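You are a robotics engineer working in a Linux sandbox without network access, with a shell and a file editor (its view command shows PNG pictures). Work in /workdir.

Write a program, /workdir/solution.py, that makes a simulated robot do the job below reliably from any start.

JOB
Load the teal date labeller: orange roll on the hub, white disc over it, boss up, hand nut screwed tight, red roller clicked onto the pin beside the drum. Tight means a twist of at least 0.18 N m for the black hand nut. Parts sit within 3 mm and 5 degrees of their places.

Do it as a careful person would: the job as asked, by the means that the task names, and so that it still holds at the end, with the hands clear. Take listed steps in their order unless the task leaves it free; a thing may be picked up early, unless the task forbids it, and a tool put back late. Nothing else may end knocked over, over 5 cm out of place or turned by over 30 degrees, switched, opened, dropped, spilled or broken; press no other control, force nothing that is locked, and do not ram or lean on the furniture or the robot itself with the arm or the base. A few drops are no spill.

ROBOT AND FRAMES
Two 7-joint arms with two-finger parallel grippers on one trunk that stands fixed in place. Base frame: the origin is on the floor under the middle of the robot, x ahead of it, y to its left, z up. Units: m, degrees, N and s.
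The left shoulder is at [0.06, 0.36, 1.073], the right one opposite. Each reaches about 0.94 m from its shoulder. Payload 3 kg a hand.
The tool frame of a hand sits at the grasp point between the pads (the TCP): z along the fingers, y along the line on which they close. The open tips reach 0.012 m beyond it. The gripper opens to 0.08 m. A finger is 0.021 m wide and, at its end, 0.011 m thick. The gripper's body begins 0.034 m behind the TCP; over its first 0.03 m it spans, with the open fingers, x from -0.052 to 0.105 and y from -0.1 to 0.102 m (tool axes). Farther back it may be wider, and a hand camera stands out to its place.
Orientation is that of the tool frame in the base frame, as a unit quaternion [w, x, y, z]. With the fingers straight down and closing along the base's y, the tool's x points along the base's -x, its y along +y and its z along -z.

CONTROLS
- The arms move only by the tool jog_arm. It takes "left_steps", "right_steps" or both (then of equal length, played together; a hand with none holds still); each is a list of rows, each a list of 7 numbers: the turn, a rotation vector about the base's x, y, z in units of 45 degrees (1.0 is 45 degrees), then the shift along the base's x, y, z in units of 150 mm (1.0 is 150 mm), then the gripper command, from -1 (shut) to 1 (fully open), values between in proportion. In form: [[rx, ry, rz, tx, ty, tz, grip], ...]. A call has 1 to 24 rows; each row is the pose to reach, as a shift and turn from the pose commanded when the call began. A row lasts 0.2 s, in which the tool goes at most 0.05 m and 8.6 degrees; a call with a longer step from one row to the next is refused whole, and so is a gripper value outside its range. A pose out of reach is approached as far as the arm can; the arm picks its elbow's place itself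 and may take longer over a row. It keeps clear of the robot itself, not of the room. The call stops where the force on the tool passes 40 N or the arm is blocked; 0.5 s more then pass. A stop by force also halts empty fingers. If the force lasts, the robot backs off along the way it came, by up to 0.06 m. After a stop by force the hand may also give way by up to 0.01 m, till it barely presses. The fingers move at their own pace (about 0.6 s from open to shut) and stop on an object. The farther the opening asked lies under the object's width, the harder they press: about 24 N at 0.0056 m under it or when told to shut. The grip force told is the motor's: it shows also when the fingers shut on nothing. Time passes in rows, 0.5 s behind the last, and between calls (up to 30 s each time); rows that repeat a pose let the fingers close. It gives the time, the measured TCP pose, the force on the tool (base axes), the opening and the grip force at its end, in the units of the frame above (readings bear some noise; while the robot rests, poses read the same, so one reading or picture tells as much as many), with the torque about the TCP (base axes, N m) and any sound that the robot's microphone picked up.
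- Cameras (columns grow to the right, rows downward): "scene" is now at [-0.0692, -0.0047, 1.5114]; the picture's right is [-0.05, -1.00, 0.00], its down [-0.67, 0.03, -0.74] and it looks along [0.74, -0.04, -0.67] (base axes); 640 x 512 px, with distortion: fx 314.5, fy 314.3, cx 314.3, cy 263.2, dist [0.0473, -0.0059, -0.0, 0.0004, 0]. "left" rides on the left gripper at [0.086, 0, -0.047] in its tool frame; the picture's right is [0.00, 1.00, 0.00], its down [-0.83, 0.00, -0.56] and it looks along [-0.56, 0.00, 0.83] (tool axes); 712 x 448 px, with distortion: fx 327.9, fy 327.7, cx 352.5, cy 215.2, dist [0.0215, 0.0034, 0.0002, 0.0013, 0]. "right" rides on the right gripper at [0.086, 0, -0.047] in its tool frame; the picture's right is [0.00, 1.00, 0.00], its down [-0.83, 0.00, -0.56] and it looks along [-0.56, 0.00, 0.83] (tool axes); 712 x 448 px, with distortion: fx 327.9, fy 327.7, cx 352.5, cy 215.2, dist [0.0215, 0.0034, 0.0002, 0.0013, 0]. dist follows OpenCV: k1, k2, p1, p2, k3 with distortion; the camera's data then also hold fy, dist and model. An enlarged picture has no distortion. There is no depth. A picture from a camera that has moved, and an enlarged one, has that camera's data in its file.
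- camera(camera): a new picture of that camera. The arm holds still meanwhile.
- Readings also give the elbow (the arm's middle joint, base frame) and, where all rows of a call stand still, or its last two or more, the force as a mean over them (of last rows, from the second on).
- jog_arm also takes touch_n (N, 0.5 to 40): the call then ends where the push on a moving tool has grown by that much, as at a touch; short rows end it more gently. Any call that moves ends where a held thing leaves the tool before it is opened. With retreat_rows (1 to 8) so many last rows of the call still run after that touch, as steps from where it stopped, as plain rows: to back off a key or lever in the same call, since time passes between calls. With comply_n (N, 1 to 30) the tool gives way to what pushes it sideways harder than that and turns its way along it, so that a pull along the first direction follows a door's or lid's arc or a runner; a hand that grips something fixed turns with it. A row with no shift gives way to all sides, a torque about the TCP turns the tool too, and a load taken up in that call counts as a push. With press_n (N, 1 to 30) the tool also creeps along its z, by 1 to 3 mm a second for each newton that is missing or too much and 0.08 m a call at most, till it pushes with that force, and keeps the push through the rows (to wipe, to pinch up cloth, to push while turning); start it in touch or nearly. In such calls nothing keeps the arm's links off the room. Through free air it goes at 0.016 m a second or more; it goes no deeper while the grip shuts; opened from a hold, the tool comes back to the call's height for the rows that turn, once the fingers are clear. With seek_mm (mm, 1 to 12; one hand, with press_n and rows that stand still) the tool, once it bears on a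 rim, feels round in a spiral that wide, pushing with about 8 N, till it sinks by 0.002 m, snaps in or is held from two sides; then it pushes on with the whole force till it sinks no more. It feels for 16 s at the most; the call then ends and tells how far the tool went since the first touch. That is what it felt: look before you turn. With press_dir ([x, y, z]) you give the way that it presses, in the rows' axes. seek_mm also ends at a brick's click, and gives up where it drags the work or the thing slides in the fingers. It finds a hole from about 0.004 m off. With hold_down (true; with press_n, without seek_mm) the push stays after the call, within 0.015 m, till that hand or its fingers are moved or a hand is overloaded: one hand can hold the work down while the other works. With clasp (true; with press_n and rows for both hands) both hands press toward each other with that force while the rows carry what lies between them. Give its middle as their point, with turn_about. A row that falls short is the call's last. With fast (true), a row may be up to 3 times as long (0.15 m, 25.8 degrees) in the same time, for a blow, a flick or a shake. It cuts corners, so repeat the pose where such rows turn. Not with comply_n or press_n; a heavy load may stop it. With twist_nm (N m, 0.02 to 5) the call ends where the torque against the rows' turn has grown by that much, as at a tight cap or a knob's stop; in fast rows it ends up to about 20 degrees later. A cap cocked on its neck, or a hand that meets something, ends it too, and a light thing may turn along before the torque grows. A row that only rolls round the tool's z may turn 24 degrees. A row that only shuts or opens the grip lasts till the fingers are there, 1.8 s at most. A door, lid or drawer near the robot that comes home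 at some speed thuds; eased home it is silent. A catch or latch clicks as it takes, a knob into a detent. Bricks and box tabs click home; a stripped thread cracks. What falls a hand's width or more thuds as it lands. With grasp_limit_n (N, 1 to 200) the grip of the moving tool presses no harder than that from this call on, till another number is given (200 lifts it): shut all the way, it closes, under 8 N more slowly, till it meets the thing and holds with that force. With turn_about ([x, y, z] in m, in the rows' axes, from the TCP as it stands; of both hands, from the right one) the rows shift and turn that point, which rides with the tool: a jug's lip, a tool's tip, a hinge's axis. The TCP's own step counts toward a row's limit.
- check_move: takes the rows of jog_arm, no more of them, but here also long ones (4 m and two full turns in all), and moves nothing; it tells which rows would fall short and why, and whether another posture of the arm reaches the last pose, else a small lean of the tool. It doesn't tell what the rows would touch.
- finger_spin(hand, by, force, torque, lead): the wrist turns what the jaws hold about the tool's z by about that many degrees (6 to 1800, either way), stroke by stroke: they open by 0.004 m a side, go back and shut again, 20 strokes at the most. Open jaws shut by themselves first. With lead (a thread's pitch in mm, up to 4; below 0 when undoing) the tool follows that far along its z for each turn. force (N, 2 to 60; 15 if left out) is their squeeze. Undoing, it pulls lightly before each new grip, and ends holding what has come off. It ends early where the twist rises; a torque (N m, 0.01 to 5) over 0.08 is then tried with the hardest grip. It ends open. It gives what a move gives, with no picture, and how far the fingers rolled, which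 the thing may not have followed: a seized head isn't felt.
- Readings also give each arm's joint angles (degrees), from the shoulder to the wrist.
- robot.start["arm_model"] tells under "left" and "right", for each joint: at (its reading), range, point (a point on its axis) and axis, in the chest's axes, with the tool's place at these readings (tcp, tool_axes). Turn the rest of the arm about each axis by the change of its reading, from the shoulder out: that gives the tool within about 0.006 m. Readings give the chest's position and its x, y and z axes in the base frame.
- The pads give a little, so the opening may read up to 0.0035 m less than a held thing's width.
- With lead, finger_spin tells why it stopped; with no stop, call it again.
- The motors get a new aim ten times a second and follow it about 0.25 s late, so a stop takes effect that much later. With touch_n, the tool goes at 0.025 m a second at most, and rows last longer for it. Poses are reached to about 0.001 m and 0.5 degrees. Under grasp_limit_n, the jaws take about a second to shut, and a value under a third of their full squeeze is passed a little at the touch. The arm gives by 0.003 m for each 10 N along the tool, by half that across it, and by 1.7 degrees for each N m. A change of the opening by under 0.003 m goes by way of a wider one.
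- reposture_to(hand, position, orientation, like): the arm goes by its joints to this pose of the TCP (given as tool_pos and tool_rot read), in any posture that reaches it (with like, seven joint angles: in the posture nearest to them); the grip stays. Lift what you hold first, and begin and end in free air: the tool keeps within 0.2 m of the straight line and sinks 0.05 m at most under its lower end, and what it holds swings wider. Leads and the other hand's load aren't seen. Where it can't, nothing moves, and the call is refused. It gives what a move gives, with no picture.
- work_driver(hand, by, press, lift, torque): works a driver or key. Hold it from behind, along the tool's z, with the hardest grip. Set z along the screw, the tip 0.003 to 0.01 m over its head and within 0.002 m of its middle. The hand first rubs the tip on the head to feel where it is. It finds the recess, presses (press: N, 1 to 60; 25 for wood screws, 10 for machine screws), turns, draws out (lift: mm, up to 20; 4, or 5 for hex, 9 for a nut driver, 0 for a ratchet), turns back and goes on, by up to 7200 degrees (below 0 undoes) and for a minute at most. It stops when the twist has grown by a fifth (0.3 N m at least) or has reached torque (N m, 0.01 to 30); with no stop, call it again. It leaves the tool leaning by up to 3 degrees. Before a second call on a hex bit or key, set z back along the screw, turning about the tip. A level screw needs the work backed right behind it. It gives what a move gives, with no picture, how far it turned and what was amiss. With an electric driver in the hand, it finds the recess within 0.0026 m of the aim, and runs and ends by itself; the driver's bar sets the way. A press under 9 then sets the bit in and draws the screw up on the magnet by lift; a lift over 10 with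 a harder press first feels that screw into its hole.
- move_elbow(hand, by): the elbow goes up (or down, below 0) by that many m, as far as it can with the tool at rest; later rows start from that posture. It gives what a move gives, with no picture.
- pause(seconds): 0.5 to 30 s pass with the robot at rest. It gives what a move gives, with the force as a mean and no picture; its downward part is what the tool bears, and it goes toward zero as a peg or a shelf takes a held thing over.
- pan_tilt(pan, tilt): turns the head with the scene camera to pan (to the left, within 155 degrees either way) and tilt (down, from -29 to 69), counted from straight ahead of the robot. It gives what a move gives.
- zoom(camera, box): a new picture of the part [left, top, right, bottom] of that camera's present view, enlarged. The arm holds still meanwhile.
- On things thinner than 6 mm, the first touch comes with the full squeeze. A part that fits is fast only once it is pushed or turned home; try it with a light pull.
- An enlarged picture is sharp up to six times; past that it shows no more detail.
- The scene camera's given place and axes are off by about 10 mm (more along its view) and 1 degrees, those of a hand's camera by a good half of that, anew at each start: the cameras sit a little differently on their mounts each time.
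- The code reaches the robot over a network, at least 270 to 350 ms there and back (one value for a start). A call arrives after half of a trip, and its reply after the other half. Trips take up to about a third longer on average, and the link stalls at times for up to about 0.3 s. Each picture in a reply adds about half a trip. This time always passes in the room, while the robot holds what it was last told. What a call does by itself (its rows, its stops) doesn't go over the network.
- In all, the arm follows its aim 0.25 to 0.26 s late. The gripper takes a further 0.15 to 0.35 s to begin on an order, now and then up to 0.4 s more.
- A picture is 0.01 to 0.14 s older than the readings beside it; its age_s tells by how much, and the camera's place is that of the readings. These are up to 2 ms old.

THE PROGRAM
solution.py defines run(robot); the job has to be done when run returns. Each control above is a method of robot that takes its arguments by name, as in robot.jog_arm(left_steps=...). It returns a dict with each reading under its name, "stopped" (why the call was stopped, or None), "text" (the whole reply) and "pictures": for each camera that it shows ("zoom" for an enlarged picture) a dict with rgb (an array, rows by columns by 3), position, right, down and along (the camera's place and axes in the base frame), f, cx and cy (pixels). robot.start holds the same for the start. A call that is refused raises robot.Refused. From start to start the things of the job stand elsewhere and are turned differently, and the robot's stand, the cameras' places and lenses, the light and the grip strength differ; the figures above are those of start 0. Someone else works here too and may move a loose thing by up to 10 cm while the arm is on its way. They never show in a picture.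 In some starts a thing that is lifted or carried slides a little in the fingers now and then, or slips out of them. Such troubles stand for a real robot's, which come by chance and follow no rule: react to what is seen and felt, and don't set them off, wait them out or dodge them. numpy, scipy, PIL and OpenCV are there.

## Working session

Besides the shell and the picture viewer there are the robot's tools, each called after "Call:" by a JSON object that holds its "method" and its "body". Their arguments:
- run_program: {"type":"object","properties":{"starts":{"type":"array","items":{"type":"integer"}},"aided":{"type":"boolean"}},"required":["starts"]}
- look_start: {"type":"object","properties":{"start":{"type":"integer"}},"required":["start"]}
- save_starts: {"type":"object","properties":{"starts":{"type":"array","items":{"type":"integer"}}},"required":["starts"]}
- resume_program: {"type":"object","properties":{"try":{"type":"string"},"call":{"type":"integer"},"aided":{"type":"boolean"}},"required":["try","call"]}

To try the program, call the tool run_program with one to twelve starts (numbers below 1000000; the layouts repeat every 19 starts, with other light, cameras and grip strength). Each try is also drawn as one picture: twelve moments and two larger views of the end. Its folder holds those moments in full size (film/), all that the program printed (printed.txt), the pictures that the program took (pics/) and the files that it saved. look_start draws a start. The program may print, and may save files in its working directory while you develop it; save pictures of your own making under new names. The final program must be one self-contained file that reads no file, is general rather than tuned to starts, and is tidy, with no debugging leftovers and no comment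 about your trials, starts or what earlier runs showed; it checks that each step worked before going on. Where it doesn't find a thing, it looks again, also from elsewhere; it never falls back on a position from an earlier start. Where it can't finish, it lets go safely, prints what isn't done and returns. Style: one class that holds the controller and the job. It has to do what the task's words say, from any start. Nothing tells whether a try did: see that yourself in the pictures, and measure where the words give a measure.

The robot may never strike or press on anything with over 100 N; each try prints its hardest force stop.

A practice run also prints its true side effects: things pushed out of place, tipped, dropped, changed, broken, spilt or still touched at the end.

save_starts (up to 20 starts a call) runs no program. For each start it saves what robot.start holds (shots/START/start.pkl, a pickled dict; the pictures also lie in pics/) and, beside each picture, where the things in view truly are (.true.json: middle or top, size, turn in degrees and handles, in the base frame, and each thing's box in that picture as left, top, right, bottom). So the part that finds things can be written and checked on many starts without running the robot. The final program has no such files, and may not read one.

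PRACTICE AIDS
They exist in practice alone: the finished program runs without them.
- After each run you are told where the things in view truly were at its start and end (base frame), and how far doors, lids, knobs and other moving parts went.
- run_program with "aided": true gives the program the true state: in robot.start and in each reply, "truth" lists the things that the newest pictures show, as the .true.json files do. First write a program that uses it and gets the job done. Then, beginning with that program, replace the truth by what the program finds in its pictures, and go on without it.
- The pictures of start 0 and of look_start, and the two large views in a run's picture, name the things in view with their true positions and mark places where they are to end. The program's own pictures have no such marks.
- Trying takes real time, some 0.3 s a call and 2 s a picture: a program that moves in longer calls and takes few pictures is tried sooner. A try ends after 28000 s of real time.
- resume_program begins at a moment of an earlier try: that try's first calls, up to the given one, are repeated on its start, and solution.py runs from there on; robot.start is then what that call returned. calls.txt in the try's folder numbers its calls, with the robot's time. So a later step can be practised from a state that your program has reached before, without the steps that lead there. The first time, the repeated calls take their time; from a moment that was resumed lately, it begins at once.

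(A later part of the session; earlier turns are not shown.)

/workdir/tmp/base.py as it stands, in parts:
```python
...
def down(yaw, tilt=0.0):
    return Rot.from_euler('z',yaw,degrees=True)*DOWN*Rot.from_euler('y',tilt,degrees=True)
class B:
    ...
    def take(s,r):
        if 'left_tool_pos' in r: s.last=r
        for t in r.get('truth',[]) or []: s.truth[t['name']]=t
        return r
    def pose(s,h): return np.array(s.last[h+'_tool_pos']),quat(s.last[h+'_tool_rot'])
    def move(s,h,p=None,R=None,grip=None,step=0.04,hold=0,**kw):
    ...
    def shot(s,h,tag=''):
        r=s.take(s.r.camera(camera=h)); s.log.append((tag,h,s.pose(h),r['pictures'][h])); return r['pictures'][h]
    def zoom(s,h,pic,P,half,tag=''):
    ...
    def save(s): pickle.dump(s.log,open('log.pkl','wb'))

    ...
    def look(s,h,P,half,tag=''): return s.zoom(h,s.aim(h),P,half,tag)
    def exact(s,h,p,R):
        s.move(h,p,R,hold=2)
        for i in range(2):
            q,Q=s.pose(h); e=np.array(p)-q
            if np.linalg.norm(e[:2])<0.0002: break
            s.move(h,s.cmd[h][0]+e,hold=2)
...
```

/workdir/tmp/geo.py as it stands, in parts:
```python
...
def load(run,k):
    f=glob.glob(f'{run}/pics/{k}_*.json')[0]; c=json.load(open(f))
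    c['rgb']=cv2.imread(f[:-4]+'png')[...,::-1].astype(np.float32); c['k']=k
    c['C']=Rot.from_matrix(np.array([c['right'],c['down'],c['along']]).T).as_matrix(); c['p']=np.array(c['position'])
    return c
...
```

View /workdir/tmp/m.png

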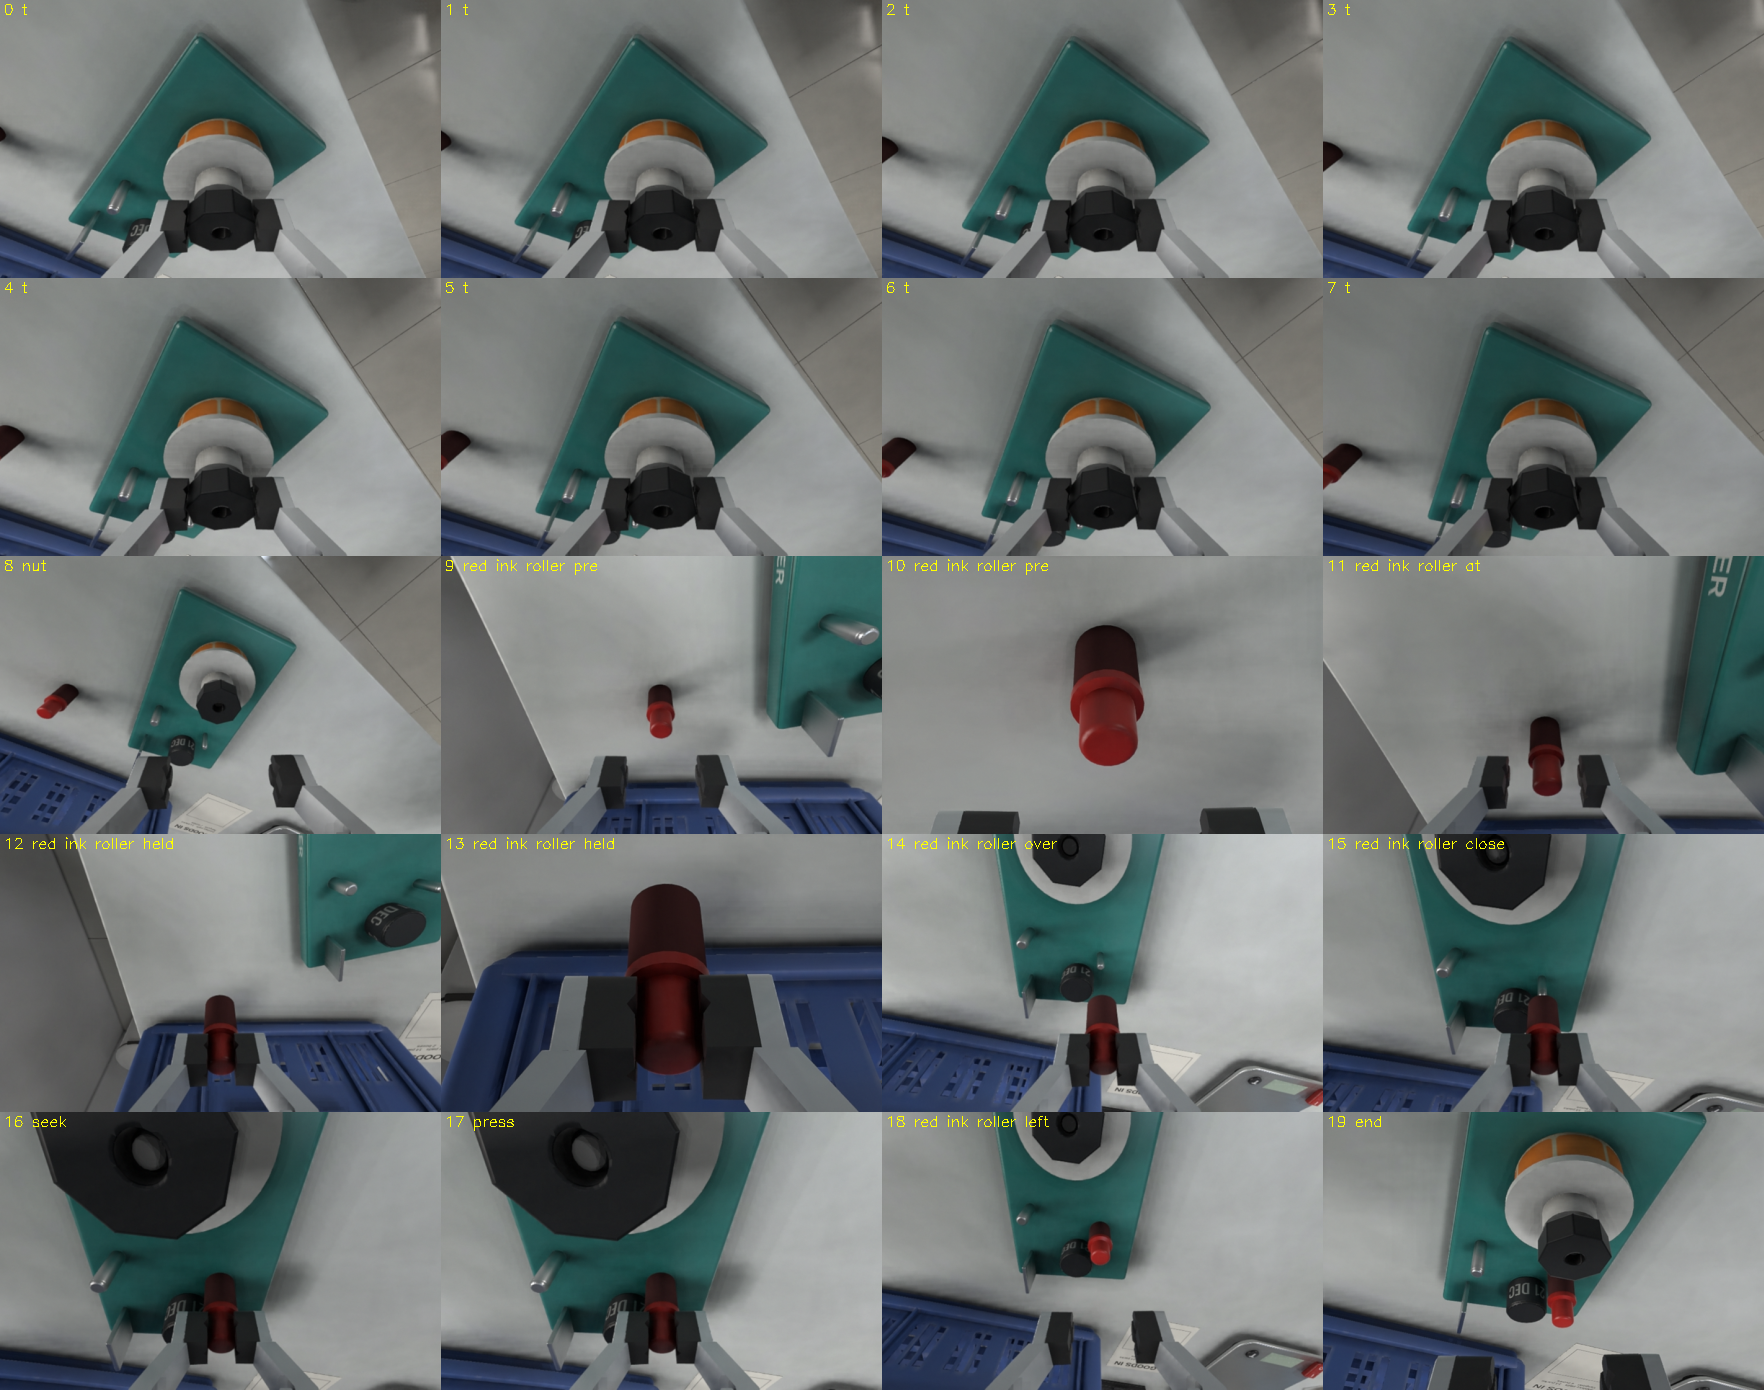

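```bash
cd /workdir; cat > tmp/e5.py <<'E'
def run(robot):
    b=B(robot)
    try: job(b)
    finally: b.save()
def job(b):
    robot=b.r; h='right'
    L=np.array([0.634,-0.038,0.85]); Y=Rot.from_euler('z',14.3,degrees=True)
    hub=L+Y.apply([-0.045,0,0])
    Z=np.array([0,0,1.0]); G=lambda w:w/0.04-1
    def say(r,P=hub):
        b.take(r); print(' | '.join(l for l in r['text'].split('\n') if not l.startswith(('left','chest','head','right_elbow','right_joint','right joints','right_tool','right_force')))); b.cmd[h]=b.pose(h)
    def tr():
        b.shot(h,'t'); print('   nut',b.truth['black hand nut']['yaw'],b.truth['black hand nut']['centre'],'lab',b.truth['date labeller']['yaw'],b.truth['date labeller']['centre'],'disc',b.truth['white guide disc']['yaw'])
    b.grip[h]=G(0.05)
    tr()
    for tq in (0.2,0.3,0.4,0.5,0.7,1.0):
        b.exact(h,hub+Z*0.075,down(60))
        say(robot.finger_spin(hand=h,by=120,lead=1.25,torque=tq)); tr()
E
cat tmp/base.py tmp/e5.py > solution.py
```

```text
(no output)
```

Call:
{"method": "resume_program", "body": {"try": "runs/005_start0", "call": 78, "aided": true}}

```text
start 0: the program ran to its end; ended at 367 s after 28 calls; force stops 0; side effects: none; picture: runs/007_start0/film.png
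truly, at the start (base frame, m): date labeller middle [0.634, -0.038, 0.887], turned 14.0 degrees; orange label roll middle [0.583, 0.153, 0.861], turned 45.0 degrees; white guide disc middle [0.704, 0.151, 0.858], turned -52.0 degrees; black hand nut middle [0.658, -0.21, 0.858], turned 68.0 degrees; red ink roller middle [0.721, -0.152, 0.87], turned -10.0 degrees; bench scale tare button middle [0.789, 0.275, 0.869], slid to -0.0 (shut 0.0, open 0.002)
truly, at the end (base frame, m): date labeller middle [0.63, -0.038, 0.887], turned 12.0 degrees; orange label roll middle [0.587, -0.047, 0.885], turned 33.0 degrees; white guide disc middle [0.587, -0.047, 0.904], turned -48.0 degrees; black hand nut middle [0.586, -0.047, 0.921], turned 72.0 degrees; red ink roller middle [0.721, -0.152, 0.87], turned -10.0 degrees; goods-in card middle [0.855, 0.145, 0.85], turned -87.0 degrees; bench scale tare button middle [0.789, 0.275, 0.869], slid to -0.0 (shut 0.0, open 0.002); picking crate middle [1.025, -0.095, 0.935], turned 0.0 degrees
truly, parts that move: bench scale tare button slides from 0 (shut) to 2 (open) mm: -0 at the start, -0 to -0 on the way, -0 at the end
ap: 0.0491 | right_grip_force: 0.0 | fingers rolled: 120.0 | strokes: 2
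   nut 79.0 [0.59, -0.049, 0.921] lab 14.0 [0.634, -0.038, 0.887] disc -46.0
move right t 302.6 err [-0.1943  0.015  -0.3   ] [ 0.0154 -0.2559  0.1581] F [0.4, -0.7, -1.0] T [-0.01, 0.0, -0.03] gap 0.0503 0.0 stopped None {}
time: 313.6 | right_mean force: [-0.46, -0.9, 0.01] | right_wrist_torque: [0.02, 0.0, 0.01] | right_finger_gap: 0.0479 | right_grip_force: 0.0 | fingers rolled: 120.0 | strokes: 2
   nut 77.0 [0.589, -0.048, 0.921] lab 14.0 [0.633, -0.038, 0.887] disc -46.0
move right t 318.7 err [-0.1943 -0.585  -0.1   ] [-0.0573  0.0993  0.1581] F [-0.7, -0.7, 0.5] T [0.02, -0.01, 0.03] gap 0.0497 0.2 stopped None {}
move right t 320.2 err [-0.1886 -0.7701 -0.1   ] [-0.0573  0.0993  0.1581] F [0.2, 0.4, 0.0] T [0.0, -0.04, 0.01] gap 0.0497 0.1 stopped None {}
time: 330.4 | right_mean force: [-0.3, -1.08, 0.1] | right_wrist_torque: [0.0, -0.01, -0.01] | right_finger_gap: 0.0477 | right_grip_force: 0.1 | fingers rolled: 120.0 | strokes: 2
   nut 75.0 [0.588, -0.048, 0.921] lab 13.0 [0.632, -0.038, 0.887] disc -47.0
move right t 335.4 err [-0.4943  0.415   0.5   ] [ 0.1719 -0.2977  0.2572] F [0.1, 0.1, -0.5] T [0.0, 0.02, -0.01] gap 0.0494 0.1 stopped None {}
move right t 336.9 err [0.2114 0.5299 0.    ] [ 0.1719 -0.2977  0.2572] F [-0.2, -0.7, -0.4] T [0.01, 0.04, -0.02] gap 0.0494 0.0 stopped None {}
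move right t 338.5 err [ 0.9171  0.6449 -0.5   ] [ 0.1719 -0.2977  0.2572] F [0.4, 0.0, -0.3] T [0.0, 0.01, -0.01] gap 0.0494 0.1 stopped None {}
time: 348.6 | right_mean force: [-0.22, -0.79, 0.15] | right_wrist_torque: [0.01, 0.03, -0.02] | right_finger_gap: 0.0478 | right_grip_force: 0.0 | fingers rolled: 120.0 | strokes: 2
   nut 74.0 [0.587, -0.047, 0.921] lab 12.0 [0.631, -0.038, 0.887] disc -47.0
move right t 353.4 err [ 0.6057  0.315  -0.2   ] [0.0992 0.0573 0.2572] F [-0.6, 0.3, 0.6] T [0.01, -0.02, 0.04] gap 0.0495 0.1 stopped None {}
move right t 354.9 err [ 0.2114  0.8299 -0.1   ] [0.0992 0.0573 0.2572] F [-0.6, -1.0, -0.3] T [-0.04, 0.05, -0.01] gap 0.0495 0.0 stopped None {}
move right t 356.4 err [ 0.2171  1.0449 -0.4   ] [0.0992 0.0573 0.2572] F [-0.1, 0.0, -0.1] T [-0.04, 0.0, 0.05] gap 0.0495 0.0 stopped None {}
time: 366.5 | right_mean force: [-0.84, -0.42, -0.31] | right_wrist_torque: [0.0, -0.02, 0.0] | right_finger_gap: 0.0478 | right_grip_force: 0.0 | fingers rolled: 120.0 | strokes: 2
   nut 72.0 [0.586, -0.047, 0.921] lab 12.0 [0.63, -0.038, 0.887] disc -48.0
```

```bash
cd /workdir; grep -v ^move $(ls -d runs/* | tail -1)/printed.txt | cut -c1-420
```

```text
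   nut 99.0 [0.59, -0.049, 0.921] lab 14.0 [0.634, -0.038, 0.887] disc -45.0
time: 282.3 | right_mean force: [0.07, 0.06, -0.23] | right_wrist_torque: [0.01, 0.01, 0.0] | right_finger_gap: 0.0476 | right_grip_force: 0.1 | fingers rolled: 11.0 | strokes: 2 | stopped: the twist at the wrist rose to the torque asked for
   nut 87.0 [0.59, -0.049, 0.921] lab 14.0 [0.634, -0.038, 0.887] disc -45.0
time: 297.6 | right_mean force: [-0.07, 0.05, -0.25] | right_wrist_torque: [0.01, 0.0, -0.02] | right_finger_gap: 0.0491 | right_grip_force: 0.0 | fingers rolled: 120.0 | strokes: 2
   nut 79.0 [0.59, -0.049, 0.921] lab 14.0 [0.634, -0.038, 0.887] disc -46.0
time: 313.6 | right_mean force: [-0.46, -0.9, 0.01] | right_wrist_torque: [0.02, 0.0, 0.01] | right_finger_gap: 0.0479 | right_grip_force: 0.0 | fingers rolled: 120.0 | strokes: 2
   nut 77.0 [0.589, -0.048, 0.921] lab 14.0 [0.633, -0.038, 0.887] disc -46.0
time: 330.4 | right_mean force: [-0.3, -1.08, 0.1] | right_wrist_torque: [0.0, -0.01, -0.01] | right_finger_gap: 0.0477 | right_grip_force: 0.1 | fingers rolled: 120.0 | strokes: 2
   nut 75.0 [0.588, -0.048, 0.921] lab 13.0 [0.632, -0.038, 0.887] disc -47.0
time: 348.6 | right_mean force: [-0.22, -0.79, 0.15] | right_wrist_torque: [0.01, 0.03, -0.02] | right_finger_gap: 0.0478 | right_grip_force: 0.0 | fingers rolled: 120.0 | strokes: 2
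   nut 74.0 [0.587, -0.047, 0.921] lab 12.0 [0.631, -0.038, 0.887] disc -47.0
time: 366.5 | right_mean force: [-0.84, -0.42, -0.31] | right_wrist_torque: [0.0, -0.02, 0.0] | right_finger_gap: 0.0478 | right_grip_force: 0.0 | fingers rolled: 120.0 | strokes: 2
   nut 72.0 [0.586, -0.047, 0.921] lab 12.0 [0.63, -0.038, 0.887] disc -48.0
```

```bash
cd /workdir; cat > tmp/reach.py <<'E'
import json,numpy as np
S={'L':np.array([0.06,0.36]),'R':np.array([0.06,-0.36])}
for i in range(19):
    T={}
    for c in ('scene','left','right'):
        for t in json.load(open(f'shots/{i}/pics/000_{c}.true.json'))['things']: T[t['name']]=t
    L=T['date labeller']; a=np.radians(L['yaw']); R=np.array([[np.cos(a),-np.sin(a)],[np.sin(a),np.cos(a)]])
    P={'hub':L['centre'][:2]+R@[-.045,0],'pin':L['centre'][:2]+R@[.036,.022]}
    for k,n in (('roll','orange label roll'),('disc','white guide disc'),('nut','black hand nut'),('roller','red ink roller')): P[k]=np.array(T[n]['centre'][:2])
    print('%2d'%i,'  '.join(f"{k} "+'/'.join('%3d%s'%(1000*np.linalg.norm(p-S[h]),'*' if np.linalg.norm(p-S[h])>.795 else ' ') for h in 'LR') for k,p in P.items()), ' lab-frame', [tuple((1000*R.T@(P[k]-L['centre'][:2])).astype(int).tolist()) for k in ('roll','disc','nut','roller')])
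E
python3 tmp/reach.py
cat > tmp/e6.py <<'E'
def run(robot):
    b=B(robot)
    try: job(b)
    finally: b.save()
def job(b):
    robot=b.r
    L=np.array(b.truth['date labeller']['centre']); L[2]=0.885
    S={'left':np.array([0.06,0.36,0]),'right':np.array([0.06,-0.36,0])}
    PARK={'left':[0.40,0.40,1.2],'right':[0.40,-0.36,1.2]}
    b.move('right',PARK['right']); b.move('left',PARK['left'])
    b.shot('left','park'); b.shot('right','park')
    r=robot.zoom(camera='scene',box=[190,190,440,350]); b.log.append(('scene','scene',None,r['pictures']['zoom']))
    for h in ('left','right'):
        v=L-S[h]; phi=np.degrees(np.arctan2(v[1],v[0]))
        for dy,tilt,back,side in ((0,0,0.10,0.0),(-70,0,0.02,0.08),(70,0,0.02,-0.08),(0,-20,0.17,0.07),(0,20,0.03,-0.07),(-35,0,0.06,-0.1)):
            Yw=Rot.from_euler('z',phi+dy,degrees=True)
            p=L-Yw.apply([back,side,0]); p[2]=1.07
            b.move(h,p,down(phi+dy,tilt),hold=2)
            b.look(h,L,0.105,'cal')
            if dy==0 and tilt==0: b.look(h,L,0.5,'wide')
        b.move(h,PARK[h],down(0))
    pickle.dump(b.truth,open('truth.pkl','wb'))
E
cat tmp/base.py tmp/e6.py > solution.py
```

```text
 0 hub 669 /614   pin 706 /698   roll 562 /732   disc 677 /822*  nut 826*/616   roller 836*/692   lab-frame [(-3, 197), (113, 166), (-18, -172), (56, -131)]
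 1 hub 686 /626   pin 752 /607   roll 544 /651   disc 663 /745   nut 787 /492   roller 865*/704   lab-frame [(-184, -82), (-182, 47), (165, -53), (68, 138)]
 2 hub 637 /719   pin 684 /677   roll 535 /798*  disc 662 /886*  nut 732 /593   roller 811*/700   lab-frame [(-199, -79), (-220, 47), (161, 14), (129, 120)]
 3 hub 707 /746   pin 769 /730   roll 655 /873*  disc 767 /908*  nut 664 /619   roller 828*/868*  lab-frame [(-236, 22), (-165, 117), (28, -103), (-45, 136)]
 4 hub 668 /687   pin 731 /667   roll 541 /685   disc 616 /797*  nut 649 /556   roller 764 /587   lab-frame [(-151, -85), (-204, 17), (49, -95), (138, -22)]
 5 hub 919*/793   pin 836*/731   roll 674 /761   disc 780 /885*  nut 823*/585   roller 927*/696   lab-frame [(222, -82), (149, -190), (46, 188), (-60, 133)]
 6 hub 749 /631   pin 686 /653   roll 562 /698   disc 806*/776   nut 651 /567   roller 855*/758   lab-frame [(181, 88), (43, -117), (-9, 95), (-31, -134)]
 7 hub 694 /689   pin 623 /698   roll 551 /883*  disc 696 /902*  nut 703 /578   roller 581 /568   lab-frame [(290, -36), (161, -143), (-132, 91), (-17, 140)]
 8 hub 701 /721   pin 756 /693   roll 662 /803*  disc 790 /836*  nut 788 /615   roller 826*/784   lab-frame [(-169, 0), (-88, 110), (145, -8), (10, 111)]
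 9 hub 714 /762   pin 671 /678   roll 598 /804*  disc 690 /901*  nut 696 /567   roller 835*/806*  lab-frame [(-19, -162), (-126, -167), (125, 122), (-113, 104)]
10 hub 621 /592   pin 692 /575   roll 533 /658   disc 728 /692   nut 567 /489   roller 845*/587   lab-frame [(-172, -13), (-26, 122), (-17, -105), (192, 77)]
11 hub 783 /807*  pin 763 /728   roll 623 /811*  disc 724 /915*  nut 775 /639   roller 895*/784   lab-frame [(-40, -195), (-150, -159), (135, 74), (5, 152)]
12 hub 726 /800*  pin 759 /754   roll 575 /908*  disc 677 /884*  nut 765 /650   roller 804*/708   lab-frame [(-267, -172), (-181, -50), (158, -5), (129, 45)]
13 hub 677 /675   pin 746 /663   roll 598 /730   disc 666 /837*  nut 835*/630   roller 918*/742   lab-frame [(-170, -13), (-219, 83), (164, 20), (167, 134)]
14 hub 720 /644   pin 639 /631   roll 586 /751   disc 675 /827*  nut 764 /546   roller 847*/738   lab-frame [(171, -66), (138, -156), (-138, 101), (-138, -91)]
15 hub 724 /608   pin 786 /586   roll 547 /635   disc 633 /700   nut 651 /463   roller 898*/669   lab-frame [(-206, -117), (-213, -24), (17, -133), (76, 129)]
16 hub 689 /750   pin 745 /725   roll 604 /869*  disc 683 /845*  nut 648 /611   roller 823*/787   lab-frame [(-254, -30), (-157, 31), (51, -102), (52, 101)]
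17 hub 713 /709   pin 653 /732   roll 618 /871*  disc 815*/852*  nut 755 /619   roller 822*/684   lab-frame [(219, -6), (-2, -138), (-169, 42), (-186, -31)]
18 hub 757 /712   pin 782 /792   roll 625 /828*  disc 795*/940*  nut 912*/751   roller 964*/815*  lab-frame [(43, 237), (177, 131), (-29, -166), (28, -196)]
```

Call:
{"method": "run_program", "body": {"starts": [0,3,11,14], "aided": true}}

```text
start 0: the program ran to its end; ended at 60 s after 33 calls; force stops 0; side effects: none; picture: runs/008_start0/film.png
truly, at the start (base frame, m): date labeller middle [0.634, -0.038, 0.887], turned 14.0 degrees; orange label roll middle [0.583, 0.153, 0.861], turned 45.0 degrees; white guide disc middle [0.704, 0.151, 0.858], turned -52.0 degrees; black hand nut middle [0.658, -0.21, 0.858], turned 68.0 degrees; red ink roller middle [0.721, -0.152, 0.87], turned -10.0 degrees; bench scale tare button middle [0.789, 0.275, 0.869], slid to -0.0 (shut 0.0, open 0.002)
truly, at the end (base frame, m): date labeller middle [0.634, -0.038, 0.887], turned 14.0 degrees; orange label roll middle [0.583, 0.153, 0.861], turned 45.0 degrees; white guide disc middle [0.704, 0.151, 0.858], turned -52.0 degrees; black hand nut middle [0.658, -0.21, 0.858], turned 68.0 degrees; red ink roller middle [0.721, -0.152, 0.87], turned -10.0 degrees
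truly, parts that move: bench scale tare button slides from 0 (shut) to 2 (open) mm: -0 at the start, -0 to -0 on the way, -0 at the end; scale power switch turns from -9 (shut) to 9 (open) degrees: -9 at the start, -9 to -9 on the way, -9 at the end; ink pad lid turns from 0 (shut) to 175 (open) degrees: -0 at the start, -0 to -0 on the way, -0 at the end
move right t 1.7 err [-1.9 -0.4 -0.2] [ 0.1146 -0.2292  0.    ] F [-0.4, 0.5, -0.9] T [0.0, -0.01, 0.01] gap 0.0801 0.2 stopped None {}
move left t 3.8 err [0.8 0.1 1.3] [-0.2292  0.     -0.1146] F [-0.3, -0.1, -0.1] T [0.03, 0.01, -0.02] gap 0.0799 0.1 stopped None {}
move left t 9.1 err [ 1.078   1.6195 -0.7   ] [-0.1845  0.1778  0.1858] F [-0.1, 0.0, 0.0] T [-0.03, 0.01, 0.0] gap 0.0799 0.0 stopped None {}
move left t 13.2 err [ 0.4809  0.1078 -0.4   ] [0.0907 0.0699 0.0345] F [0.6, -0.1, -0.2] T [0.0, -0.01, -0.02] gap 0.0799 0.0 stopped None {}
move left t 18.8 err [0.617  0.0261 0.1   ] [0.     0.     0.0121] F [-0.9, 0.3, 0.2] T [-0.02, -0.01, 0.01] gap 0.0799 0.0 stopped None {}
move left t 22.7 err [0.0889 0.4577 0.2   ] [ 0.0483 -0.1632  0.0242] F [-0.1, 0.4, 0.3] T [-0.03, -0.01, -0.01] gap 0.0799 0.1 stopped None {}
move left t 25.8 err [-0.633   0.3813  0.1   ] [ 0.1524 -0.0178  0.088 ] F [1.1, -0.7, -0.2] T [-0.04, 0.0, -0.02] gap 0.0799 0.1 stopped None {}
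move left t 28.9 err [0.2691 0.0798 0.5   ] [-0.0655 -0.094   0.0059] F [0.0, 1.1, 0.0] T [0.0, -0.02, 0.0] gap 0.0799 0.0 stopped None {}
move left t 33.0 err [-0.6  1.6 -2.7] [-0.3438 -0.4584  0.1146] F [0.5, -0.9, -0.9] T [0.03, 0.02, 0.02] gap 0.0799 0.0 stopped None {}
move right t 36.1 err [ 0.5143 -0.5749 -1.8   ] [-0.2218 -0.058   0.0324] F [0.4, -0.1, -0.3] T [-0.01, -0.02, 0.0] gap 0.0801 0.0 stopped None {}
move right t 40.4 err [-0.1623 -0.0014  0.    ] [ 0.1074 -0.0398 -0.0013] F [0.8, -0.1, -0.2] T [0.04, 0.01, 0.01] gap 0.0801 0.1 stopped None {}
move right t 45.8 err [-0.5787 -0.046   0.1   ] [-0.0873  0.0742 -0.0466] F [0.5, -0.4, -0.8] T [0.01, -0.01, 0.03] gap 0.0801 0.0 stopped None {}
move right t 49.6 err [ 0.1167 -1.1773 -0.3   ] [0.1184 0.0355 0.0157] F [0.1, 0.2, 0.5] T [0.02, 0.01, -0.03] gap 0.0801 0.1 stopped None {}
move right t 52.6 err [-2.9881  0.3275  0.2   ] [-0.0043  0.1315  0.2383] F [-0.1, -0.5, -0.5] T [-0.01, 0.05, -0.02] gap 0.0801 0.0 stopped None {}
move right t 55.7 err [-0.3445 -0.5722 -0.3   ] [-0.0057 -0.1144  0.207 ] F [-0.3, -0.3, -0.1] T [-0.02, 0.0, -0.02] gap 0.0801 0.1 stopped None {}
move right t 59.7 err [-1.  -1.5 -2.1] [ 0.1146 -0.3438  0.1146] F [-0.3, 0.1, -0.4] T [-0.01, 0.01, -0.02] gap 0.0801 0.2 stopped None {}

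start 3: the program ran to its end; ended at 59 s after 33 calls; force stops 0; side effects: none; picture: runs/008_start3/film.png
truly, at the start (base frame, m): date labeller middle [0.693, -0.006, 0.887], turned -87.0 degrees; orange label roll middle [0.703, 0.231, 0.861], turned -132.0 degrees; white guide disc middle [0.802, 0.165, 0.858], turned 104.0 degrees; black hand nut middle [0.591, -0.04, 0.858], turned 154.0 degrees; red ink roller middle [0.827, 0.047, 0.87], turned -63.0 degrees; bench scale tare button middle [0.839, 0.325, 0.869], slid to -0.0 (shut 0.0, open 0.002); scale power switch middle [0.839, 0.438, 0.872], turned to -9.0 degrees (shut -9.0, open 9.0); goods-in card middle [0.891, 0.212, 0.85], turned -84.0 degrees
truly, at the end (base frame, m): date labeller middle [0.693, -0.006, 0.887], turned -87.0 degrees; orange label roll middle [0.703, 0.231, 0.861], turned -132.0 degrees; white guide disc middle [0.802, 0.165, 0.858], turned 104.0 degrees; black hand nut middle [0.591, -0.04, 0.858], turned 154.0 degrees; red ink roller middle [0.827, 0.047, 0.87], turned -63.0 degrees
truly, parts that move: bench scale tare button slides from 0 (shut) to 2 (open) mm: -0 at the start, -0 to -0 on the way, -0 at the end; scale power switch turns from -9 (shut) to 9 (open) degrees: -9 at the start, -9 to -9 on the way, -9 at the end; ink pad lid turns from 0 (shut) to 175 (open) degrees: -0 at the start, -0 to -0 on the way, -0 at the end
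move right t 2.1 err [-0.7  1.5  0.7] [ 0.1146 -0.1146  0.    ] F [0.5, 0.1, -1.3] T [-0.04, 0.03, 0.02] gap 0.08 0.0 stopped None {}
move left t 4.3 err [ 1.2  1.9 -0.6] [-0.1146 -0.1146 -0.1146] F [0.8, 0.0, 0.1] T [0.01, 0.01, -0.02] gap 0.08 0.1 stopped None {}
move left t 9.2 err [ 1.1707 -0.9551  3.2   ] [ 0.1106 -0.0297 -0.092 ] F [-0.1, -0.2, 0.2] T [0.01, 0.01, 0.01] gap 0.08 0.1 stopped None {}
move left t 13.1 err [-0.2097  0.4641 -0.6   ] [0.     0.     0.0584] F [0.6, 0.2, -0.3] T [-0.03, -0.02, 0.01] gap 0.08 0.0 stopped None {}
move left t 18.4 err [-0.2869 -0.2703 -0.3   ] [-0.2937  0.1371 -0.0854] F [-1.1, -0.5, 0.9] T [-0.03, 0.01, 0.0] gap 0.08 0.1 stopped None {}
move left t 22.1 err [-0.1912  0.0058  0.3   ] [0.2342 0.0175 0.0504] F [-0.7, 0.1, 0.1] T [0.0, 0.0, -0.01] gap 0.08 0.0 stopped None {}
move left t 24.8 err [-6.0674 -0.616   2.6   ] [-0.7092 -1.3532  0.0954] F [-0.4, -0.1, -0.5] T [0.02, 0.0, 0.01] gap 0.08 0.1 stopped None {'left hand out of reach, approached as far as the arm can': 'row 6 (row 6: the arm is stretched; short by 0.007 m and 1.0 degrees)'}
move left t 27.7 err [-7.6352 -2.0987  0.6   ] [-1.3534 -0.6314  0.1029] F [-0.7, -0.3, -0.1] T [-0.02, 0.03, -0.01] gap 0.08 0.0 stopped None {}
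move left t 31.6 err [-8.4 -2.1 -0.9] [-0.4583 -1.375   0.2292] F [0.0, 0.6, 0.1] T [-0.04, 0.03, 0.01] gap 0.08 0.0 stopped None {}
move right t 34.8 err [ 1.8788 -0.1901  0.7   ] [-0.082  -0.1398 -0.1427] F [-0.1, -1.0, -0.4] T [0.06, 0.03, 0.0] gap 0.08 0.1 stopped None {}
move right t 38.7 err [ 0.2005 -0.0903  0.    ] [ 0.1074 -0.0399  0.0743] F [-0.3, -0.2, -0.4] T [0.0, 0.02, -0.01] gap 0.08 0.1 stopped None {}
move right t 44.0 err [ 0.5643  0.354  -0.3   ] [-0.249   0.0613 -0.2069] F [-0.5, -0.5, 0.0] T [0.01, -0.06, 0.0] gap 0.08 0.0 stopped None {}
move right t 47.7 err [-0.693   0.4721  0.1   ] [-0.0138 -0.1156 -0.2799] F [-0.8, -0.4, 0.1] T [-0.01, -0.01, 0.03] gap 0.08 0.1 stopped None {}
move right t 51.5 err [-1.6494 -0.4522  0.8   ] [-0.0422 -0.2488  0.2106] F [0.7, -0.2, 1.0] T [0.0, 0.0, -0.03] gap 0.08 0.0 stopped None {}
move right t 54.4 err [-0.0838 -0.4378  0.3   ] [ 0.      0.     -0.1751] F [0.1, 0.2, -0.3] T [-0.01, 0.0, 0.02] gap 0.08 0.1 stopped None {}
move right t 58.5 err [-2.1  0.3 -1.2] [ 0.2292 -0.2292  0.    ] F [0.1, 0.2, -0.2] T [-0.01, 0.0, 0.02] gap 0.08 0.0 stopped None {}

start 11: the program ran to its end; ended at 61 s after 33 calls; force stops 0; side effects: none; picture: runs/008_start11/film.png
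truly, at the start (base frame, m): date labeller middle [0.731, 0.002, 0.887], turned -147.0 degrees; orange label roll middle [0.659, 0.188, 0.861], turned 155.0 degrees; white guide disc middle [0.77, 0.218, 0.858], turned -100.0 degrees; black hand nut middle [0.658, -0.134, 0.858], turned -67.0 degrees; red ink roller middle [0.81, -0.129, 0.87], turned -148.0 degrees
truly, at the end (base frame, m): date labeller middle [0.731, 0.002, 0.887], turned -147.0 degrees; orange label roll middle [0.659, 0.188, 0.861], turned 155.0 degrees; white guide disc middle [0.77, 0.218, 0.858], turned -100.0 degrees; black hand nut middle [0.658, -0.134, 0.858], turned -67.0 degrees; red ink roller middle [0.81, -0.129, 0.87], turned -148.0 degrees
truly, parts that move: bench scale tare button slides from 0 (shut) to 2 (open) mm: -0 at the start, -0 to -0 on the way, -0 at the end; ink pad lid turns from 0 (shut) to 175 (open) degrees: -0 at the start, -0 to -0 on the way, -0 at the end; scale power switch turns from -9 (shut) to 9 (open) degrees: -9 at the start, -9 to -9 on the way, -9 at the end
  0.6] [ 0.1146 -0.1146  0.    ] F [0.1, 0.6, -0.5] T [0.0, 0.04, -0.03] gap 0.08 0.1 stopped None {}
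move left t 4.4 err [-0.4  0.3 -0.4] [-0.1146  0.      0.    ] F [0.7, 0.8, -1.0] T [0.02, 0.0, 0.01] gap 0.08 0.0 stopped None {}
move left t 9.6 err [ 0.028   0.4275 -0.3   ] [ 0.0834 -0.139   0.0645] F [0.3, 0.3, 0.6] T [0.04, -0.02, 0.03] gap 0.08 0.1 stopped None {}
move left t 13.7 err [0.094  0.7523 0.1   ] [ 0.1617 -0.0114 -0.1938] F [-0.3, -0.2, -0.4] T [-0.02, -0.01, 0.0] gap 0.08 0.1 stopped None {}
move left t 19.0 err [0.2279 0.134  0.2   ] [-0.173  -0.1889  0.0248] F [0.8, -0.5, 0.1] T [-0.05, -0.02, 0.02] gap 0.08 0.0 stopped None {}
move left t 22.8 err [-0.3616  1.1364 -0.3   ] [-0.1299 -0.0382  0.0765] F [-0.2, -0.4, 0.6] T [-0.03, -0.02, 0.0] gap 0.08 0.1 stopped None {}
move left t 26.2 err [-23.3823  -5.6814  -0.7   ] [-2.0741 -3.9566  0.0314] F [-0.7, 0.0, -0.3] T [-0.02, -0.04, -0.04] gap 0.08 0.0 stopped None {'left hand out of reach, approached as far as the arm can': 'row 6 (row 6: the arm is stretched; short by 0.023 m and 4.0 degrees)'}
move left t 29.2 err [-23.5015  -4.5715   0.    ] [-4.1292 -1.9053 -0.066 ] F [0.0, -0.1, -0.2] T [-0.04, 0.02, 0.0] gap 0.08 0.1 stopped None {}
move left t 33.3 err [-22.6  -4.7  -0.4] [ 0.     -4.2422 -0.1147] F [0.2, -0.3, 0.4] T [-0.01, -0.03, 0.02] gap 0.08 0.0 stopped None {}
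move right t 36.9 err [0.8092 0.6804 0.3   ] [ 0.0561 -0.2222 -0.1074] F [0.2, 0.6, 0.3] T [0.01, 0.03, 0.04] gap 0.08 0.0 stopped None {}
move right t 41.0 err [-0.0866 -0.2182 -0.1   ] [-0.0408 -0.1071  0.1791] F [-1.0, 0.3, 0.7] T [-0.03, -0.01, 0.0] gap 0.08 0.1 stopped None {}
move right t 46.4 err [-0.0506 -0.299   0.1   ] [-0.0631 -0.2482  0.1651] F [0.5, 0.2, 0.6] T [0.03, 0.02, -0.02] gap 0.08 0.1 stopped None {}
move right t 50.1 err [-0.1207 -0.077   0.    ] [0.1069 0.189  0.1251] F [0.0, -0.3, -0.4] T [-0.01, -0.02, 0.02] gap 0.08 0.2 stopped None {}
move right t 53.3 err [ -8.261  -24.8623  -1.1   ] [ 2.2793 -4.4845  0.0563] F [-0.1, 1.0, -0.2] T [0.01, 0.05, -0.03] gap 0.08 0.1 stopped None {'right hand out of reach, approached as far as the arm can': 'row 6 (row 6: the arm is stretched; short by 0.027 m and 5.0 degrees)'}
move right t 56.2 err [ -8.4904 -25.6783  -0.9   ] [-0.5284 -5.1382  0.1091] F [0.7, -0.2, 0.0] T [0.0, -0.02, 0.01] gap 0.08 0.1 stopped None {}
move right t 60.6 err [ -8.5 -26.1  -1.5] [ 0.     -5.3872 -0.2292] F [0.9, -0.2, 0.2] T [-0.03, -0.01, -0.01] gap 0.08 0.1 stopped None {}

start 14: the program ran to its end; ended at 57 s after 33 calls; force stops 0; side effects: none; picture: runs/008_start14/film.png
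truly, at the start (base frame, m): date labeller middle [0.618, -0.031, 0.887], turned 114.0 degrees; orange label roll middle [0.609, 0.153, 0.861], turned 51.0 degrees; white guide disc middle [0.705, 0.159, 0.858], turned -106.0 degrees; black hand nut middle [0.582, -0.199, 0.858], turned -89.0 degrees; red ink roller middle [0.758, -0.12, 0.87], turned -38.0 degrees; bench scale tare button middle [0.789, 0.275, 0.869], slid to -0.0 (shut 0.0, open 0.002)
truly, at the end (base frame, m): date labeller middle [0.618, -0.031, 0.887], turned 114.0 degrees; orange label roll middle [0.609, 0.153, 0.861], turned 51.0 degrees; white guide disc middle [0.705, 0.159, 0.858], turned -106.0 degrees; black hand nut middle [0.582, -0.199, 0.858], turned -89.0 degrees; red ink roller middle [0.758, -0.12, 0.87], turned -38.0 degrees
truly, parts that move: bench scale tare button slides from 0 (shut) to 2 (open) mm: -0 at the start, -0 to -0 on the way, -0 at the end; scale power switch turns from -9 (shut) to 9 (open) degrees: -9 at the start, -9 to -9 on the way, -9 at the end; ink pad lid turns from 0 (shut) to 175 (open) degrees: -0 at the start, -0 to -0 on the way, -0 at the end
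move right t 1.5 err [0.1 0.  1.7] [ 0.2292 -0.2292  0.    ] F [0.8, -0.1, 0.2] T [0.05, 0.04, -0.02] gap 0.0797 0.0 stopped None {}
move left t 3.6 err [ 0.   2.  -0.3] [-0.2292 -0.1146 -0.1146] F [-0.1, -0.2, -0.5] T [0.02, 0.0, 0.01] gap 0.08 0.1 stopped None {}
move left t 8.6 err [-0.1044 -1.2856 -0.9   ] [0.0689 0.2186 0.1065] F [-0.2, -0.7, 0.0] T [-0.01, -0.04, 0.0] gap 0.08 0.0 stopped None {}
move left t 12.7 err [ 0.184  -0.0487 -0.3   ] [-0.1121 -0.2304 -0.0948] F [-0.1, -0.4, 0.8] T [0.03, 0.04, 0.01] gap 0.08 0.2 stopped None {}
move left t 18.0 err [-0.2493  0.1181  0.1   ] [ 0.1781 -0.1841  0.042 ] F [0.1, -0.6, -0.4] T [0.05, -0.01, 0.0] gap 0.08 0.1 stopped None {}
move left t 21.7 err [-0.0075  0.6714 -0.7   ] [ 0.1895 -0.0897  0.3202] F [0.1, 0.2, 0.6] T [0.02, 0.01, -0.03] gap 0.08 0.1 stopped None {}
move left t 24.5 err [-0.0013  3.5574 -0.1   ] [-0.1138  0.0867  0.0521] F [-0.4, -0.9, 0.3] T [-0.02, -0.03, -0.06] gap 0.08 0.1 stopped None {}
move left t 27.6 err [-0.079   0.8415 -0.1   ] [ 0.0281 -0.1596 -0.0302] F [0.0, -0.9, -1.0] T [0.01, 0.0, -0.04] gap 0.08 0.2 stopped None {}
move left t 31.4 err [ 1.3  0.  -1.1] [ 0.     -0.3438 -0.1146] F [-0.4, -0.5, -0.2] T [0.0, 0.01, 0.02] gap 0.08 0.1 stopped None {}
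move right t 34.4 err [0.0418 1.7897 1.1   ] [-0.3013 -0.2009  0.0768] F [0.7, -0.4, -0.4] T [-0.02, 0.01, -0.02] gap 0.0797 0.1 stopped None {}
move right t 38.4 err [-0.0017  0.436  -0.5   ] [-0.0387 -0.1079  0.0683] F [0.1, 0.5, -0.8] T [-0.02, -0.03, 0.0] gap 0.0797 0.1 stopped None {}
move right t 43.7 err [-0.2986  0.5752 -0.1   ] [ 0.0881 -0.0733  0.0264] F [-0.3, -0.8, -0.5] T [0.07, 0.01, -0.01] gap 0.0797 0.1 stopped None {}
move right t 47.5 err [ 0.1883 -0.4583 -0.3   ] [ 0.2579  0.1301 -0.0853] F [0.9, -0.1, 0.7] T [-0.03, 0.0, 0.0] gap 0.0797 0.0 stopped None {}
move right t 50.2 err [-1.1047  2.5377  0.3   ] [ 0.1037 -0.169  -0.1673] F [0.5, -0.5, -0.3] T [0.01, -0.02, -0.01] gap 0.0797 0.0 stopped None {}
move right t 53.1 err [-0.9874  0.6224  1.2   ] [-0.2246  0.1235  0.1194] F [0.1, 0.1, -0.8] T [0.04, 0.0, 0.0] gap 0.0797 0.1 stopped None {}
move right t 57.0 err [ 0.4 -0.6  0.3] [ 0.1146 -0.1146 -0.2292] F [-0.5, 0.8, -0.5] T [-0.01, 0.0, -0.03] gap 0.0797 0.2 stopped None {}
```

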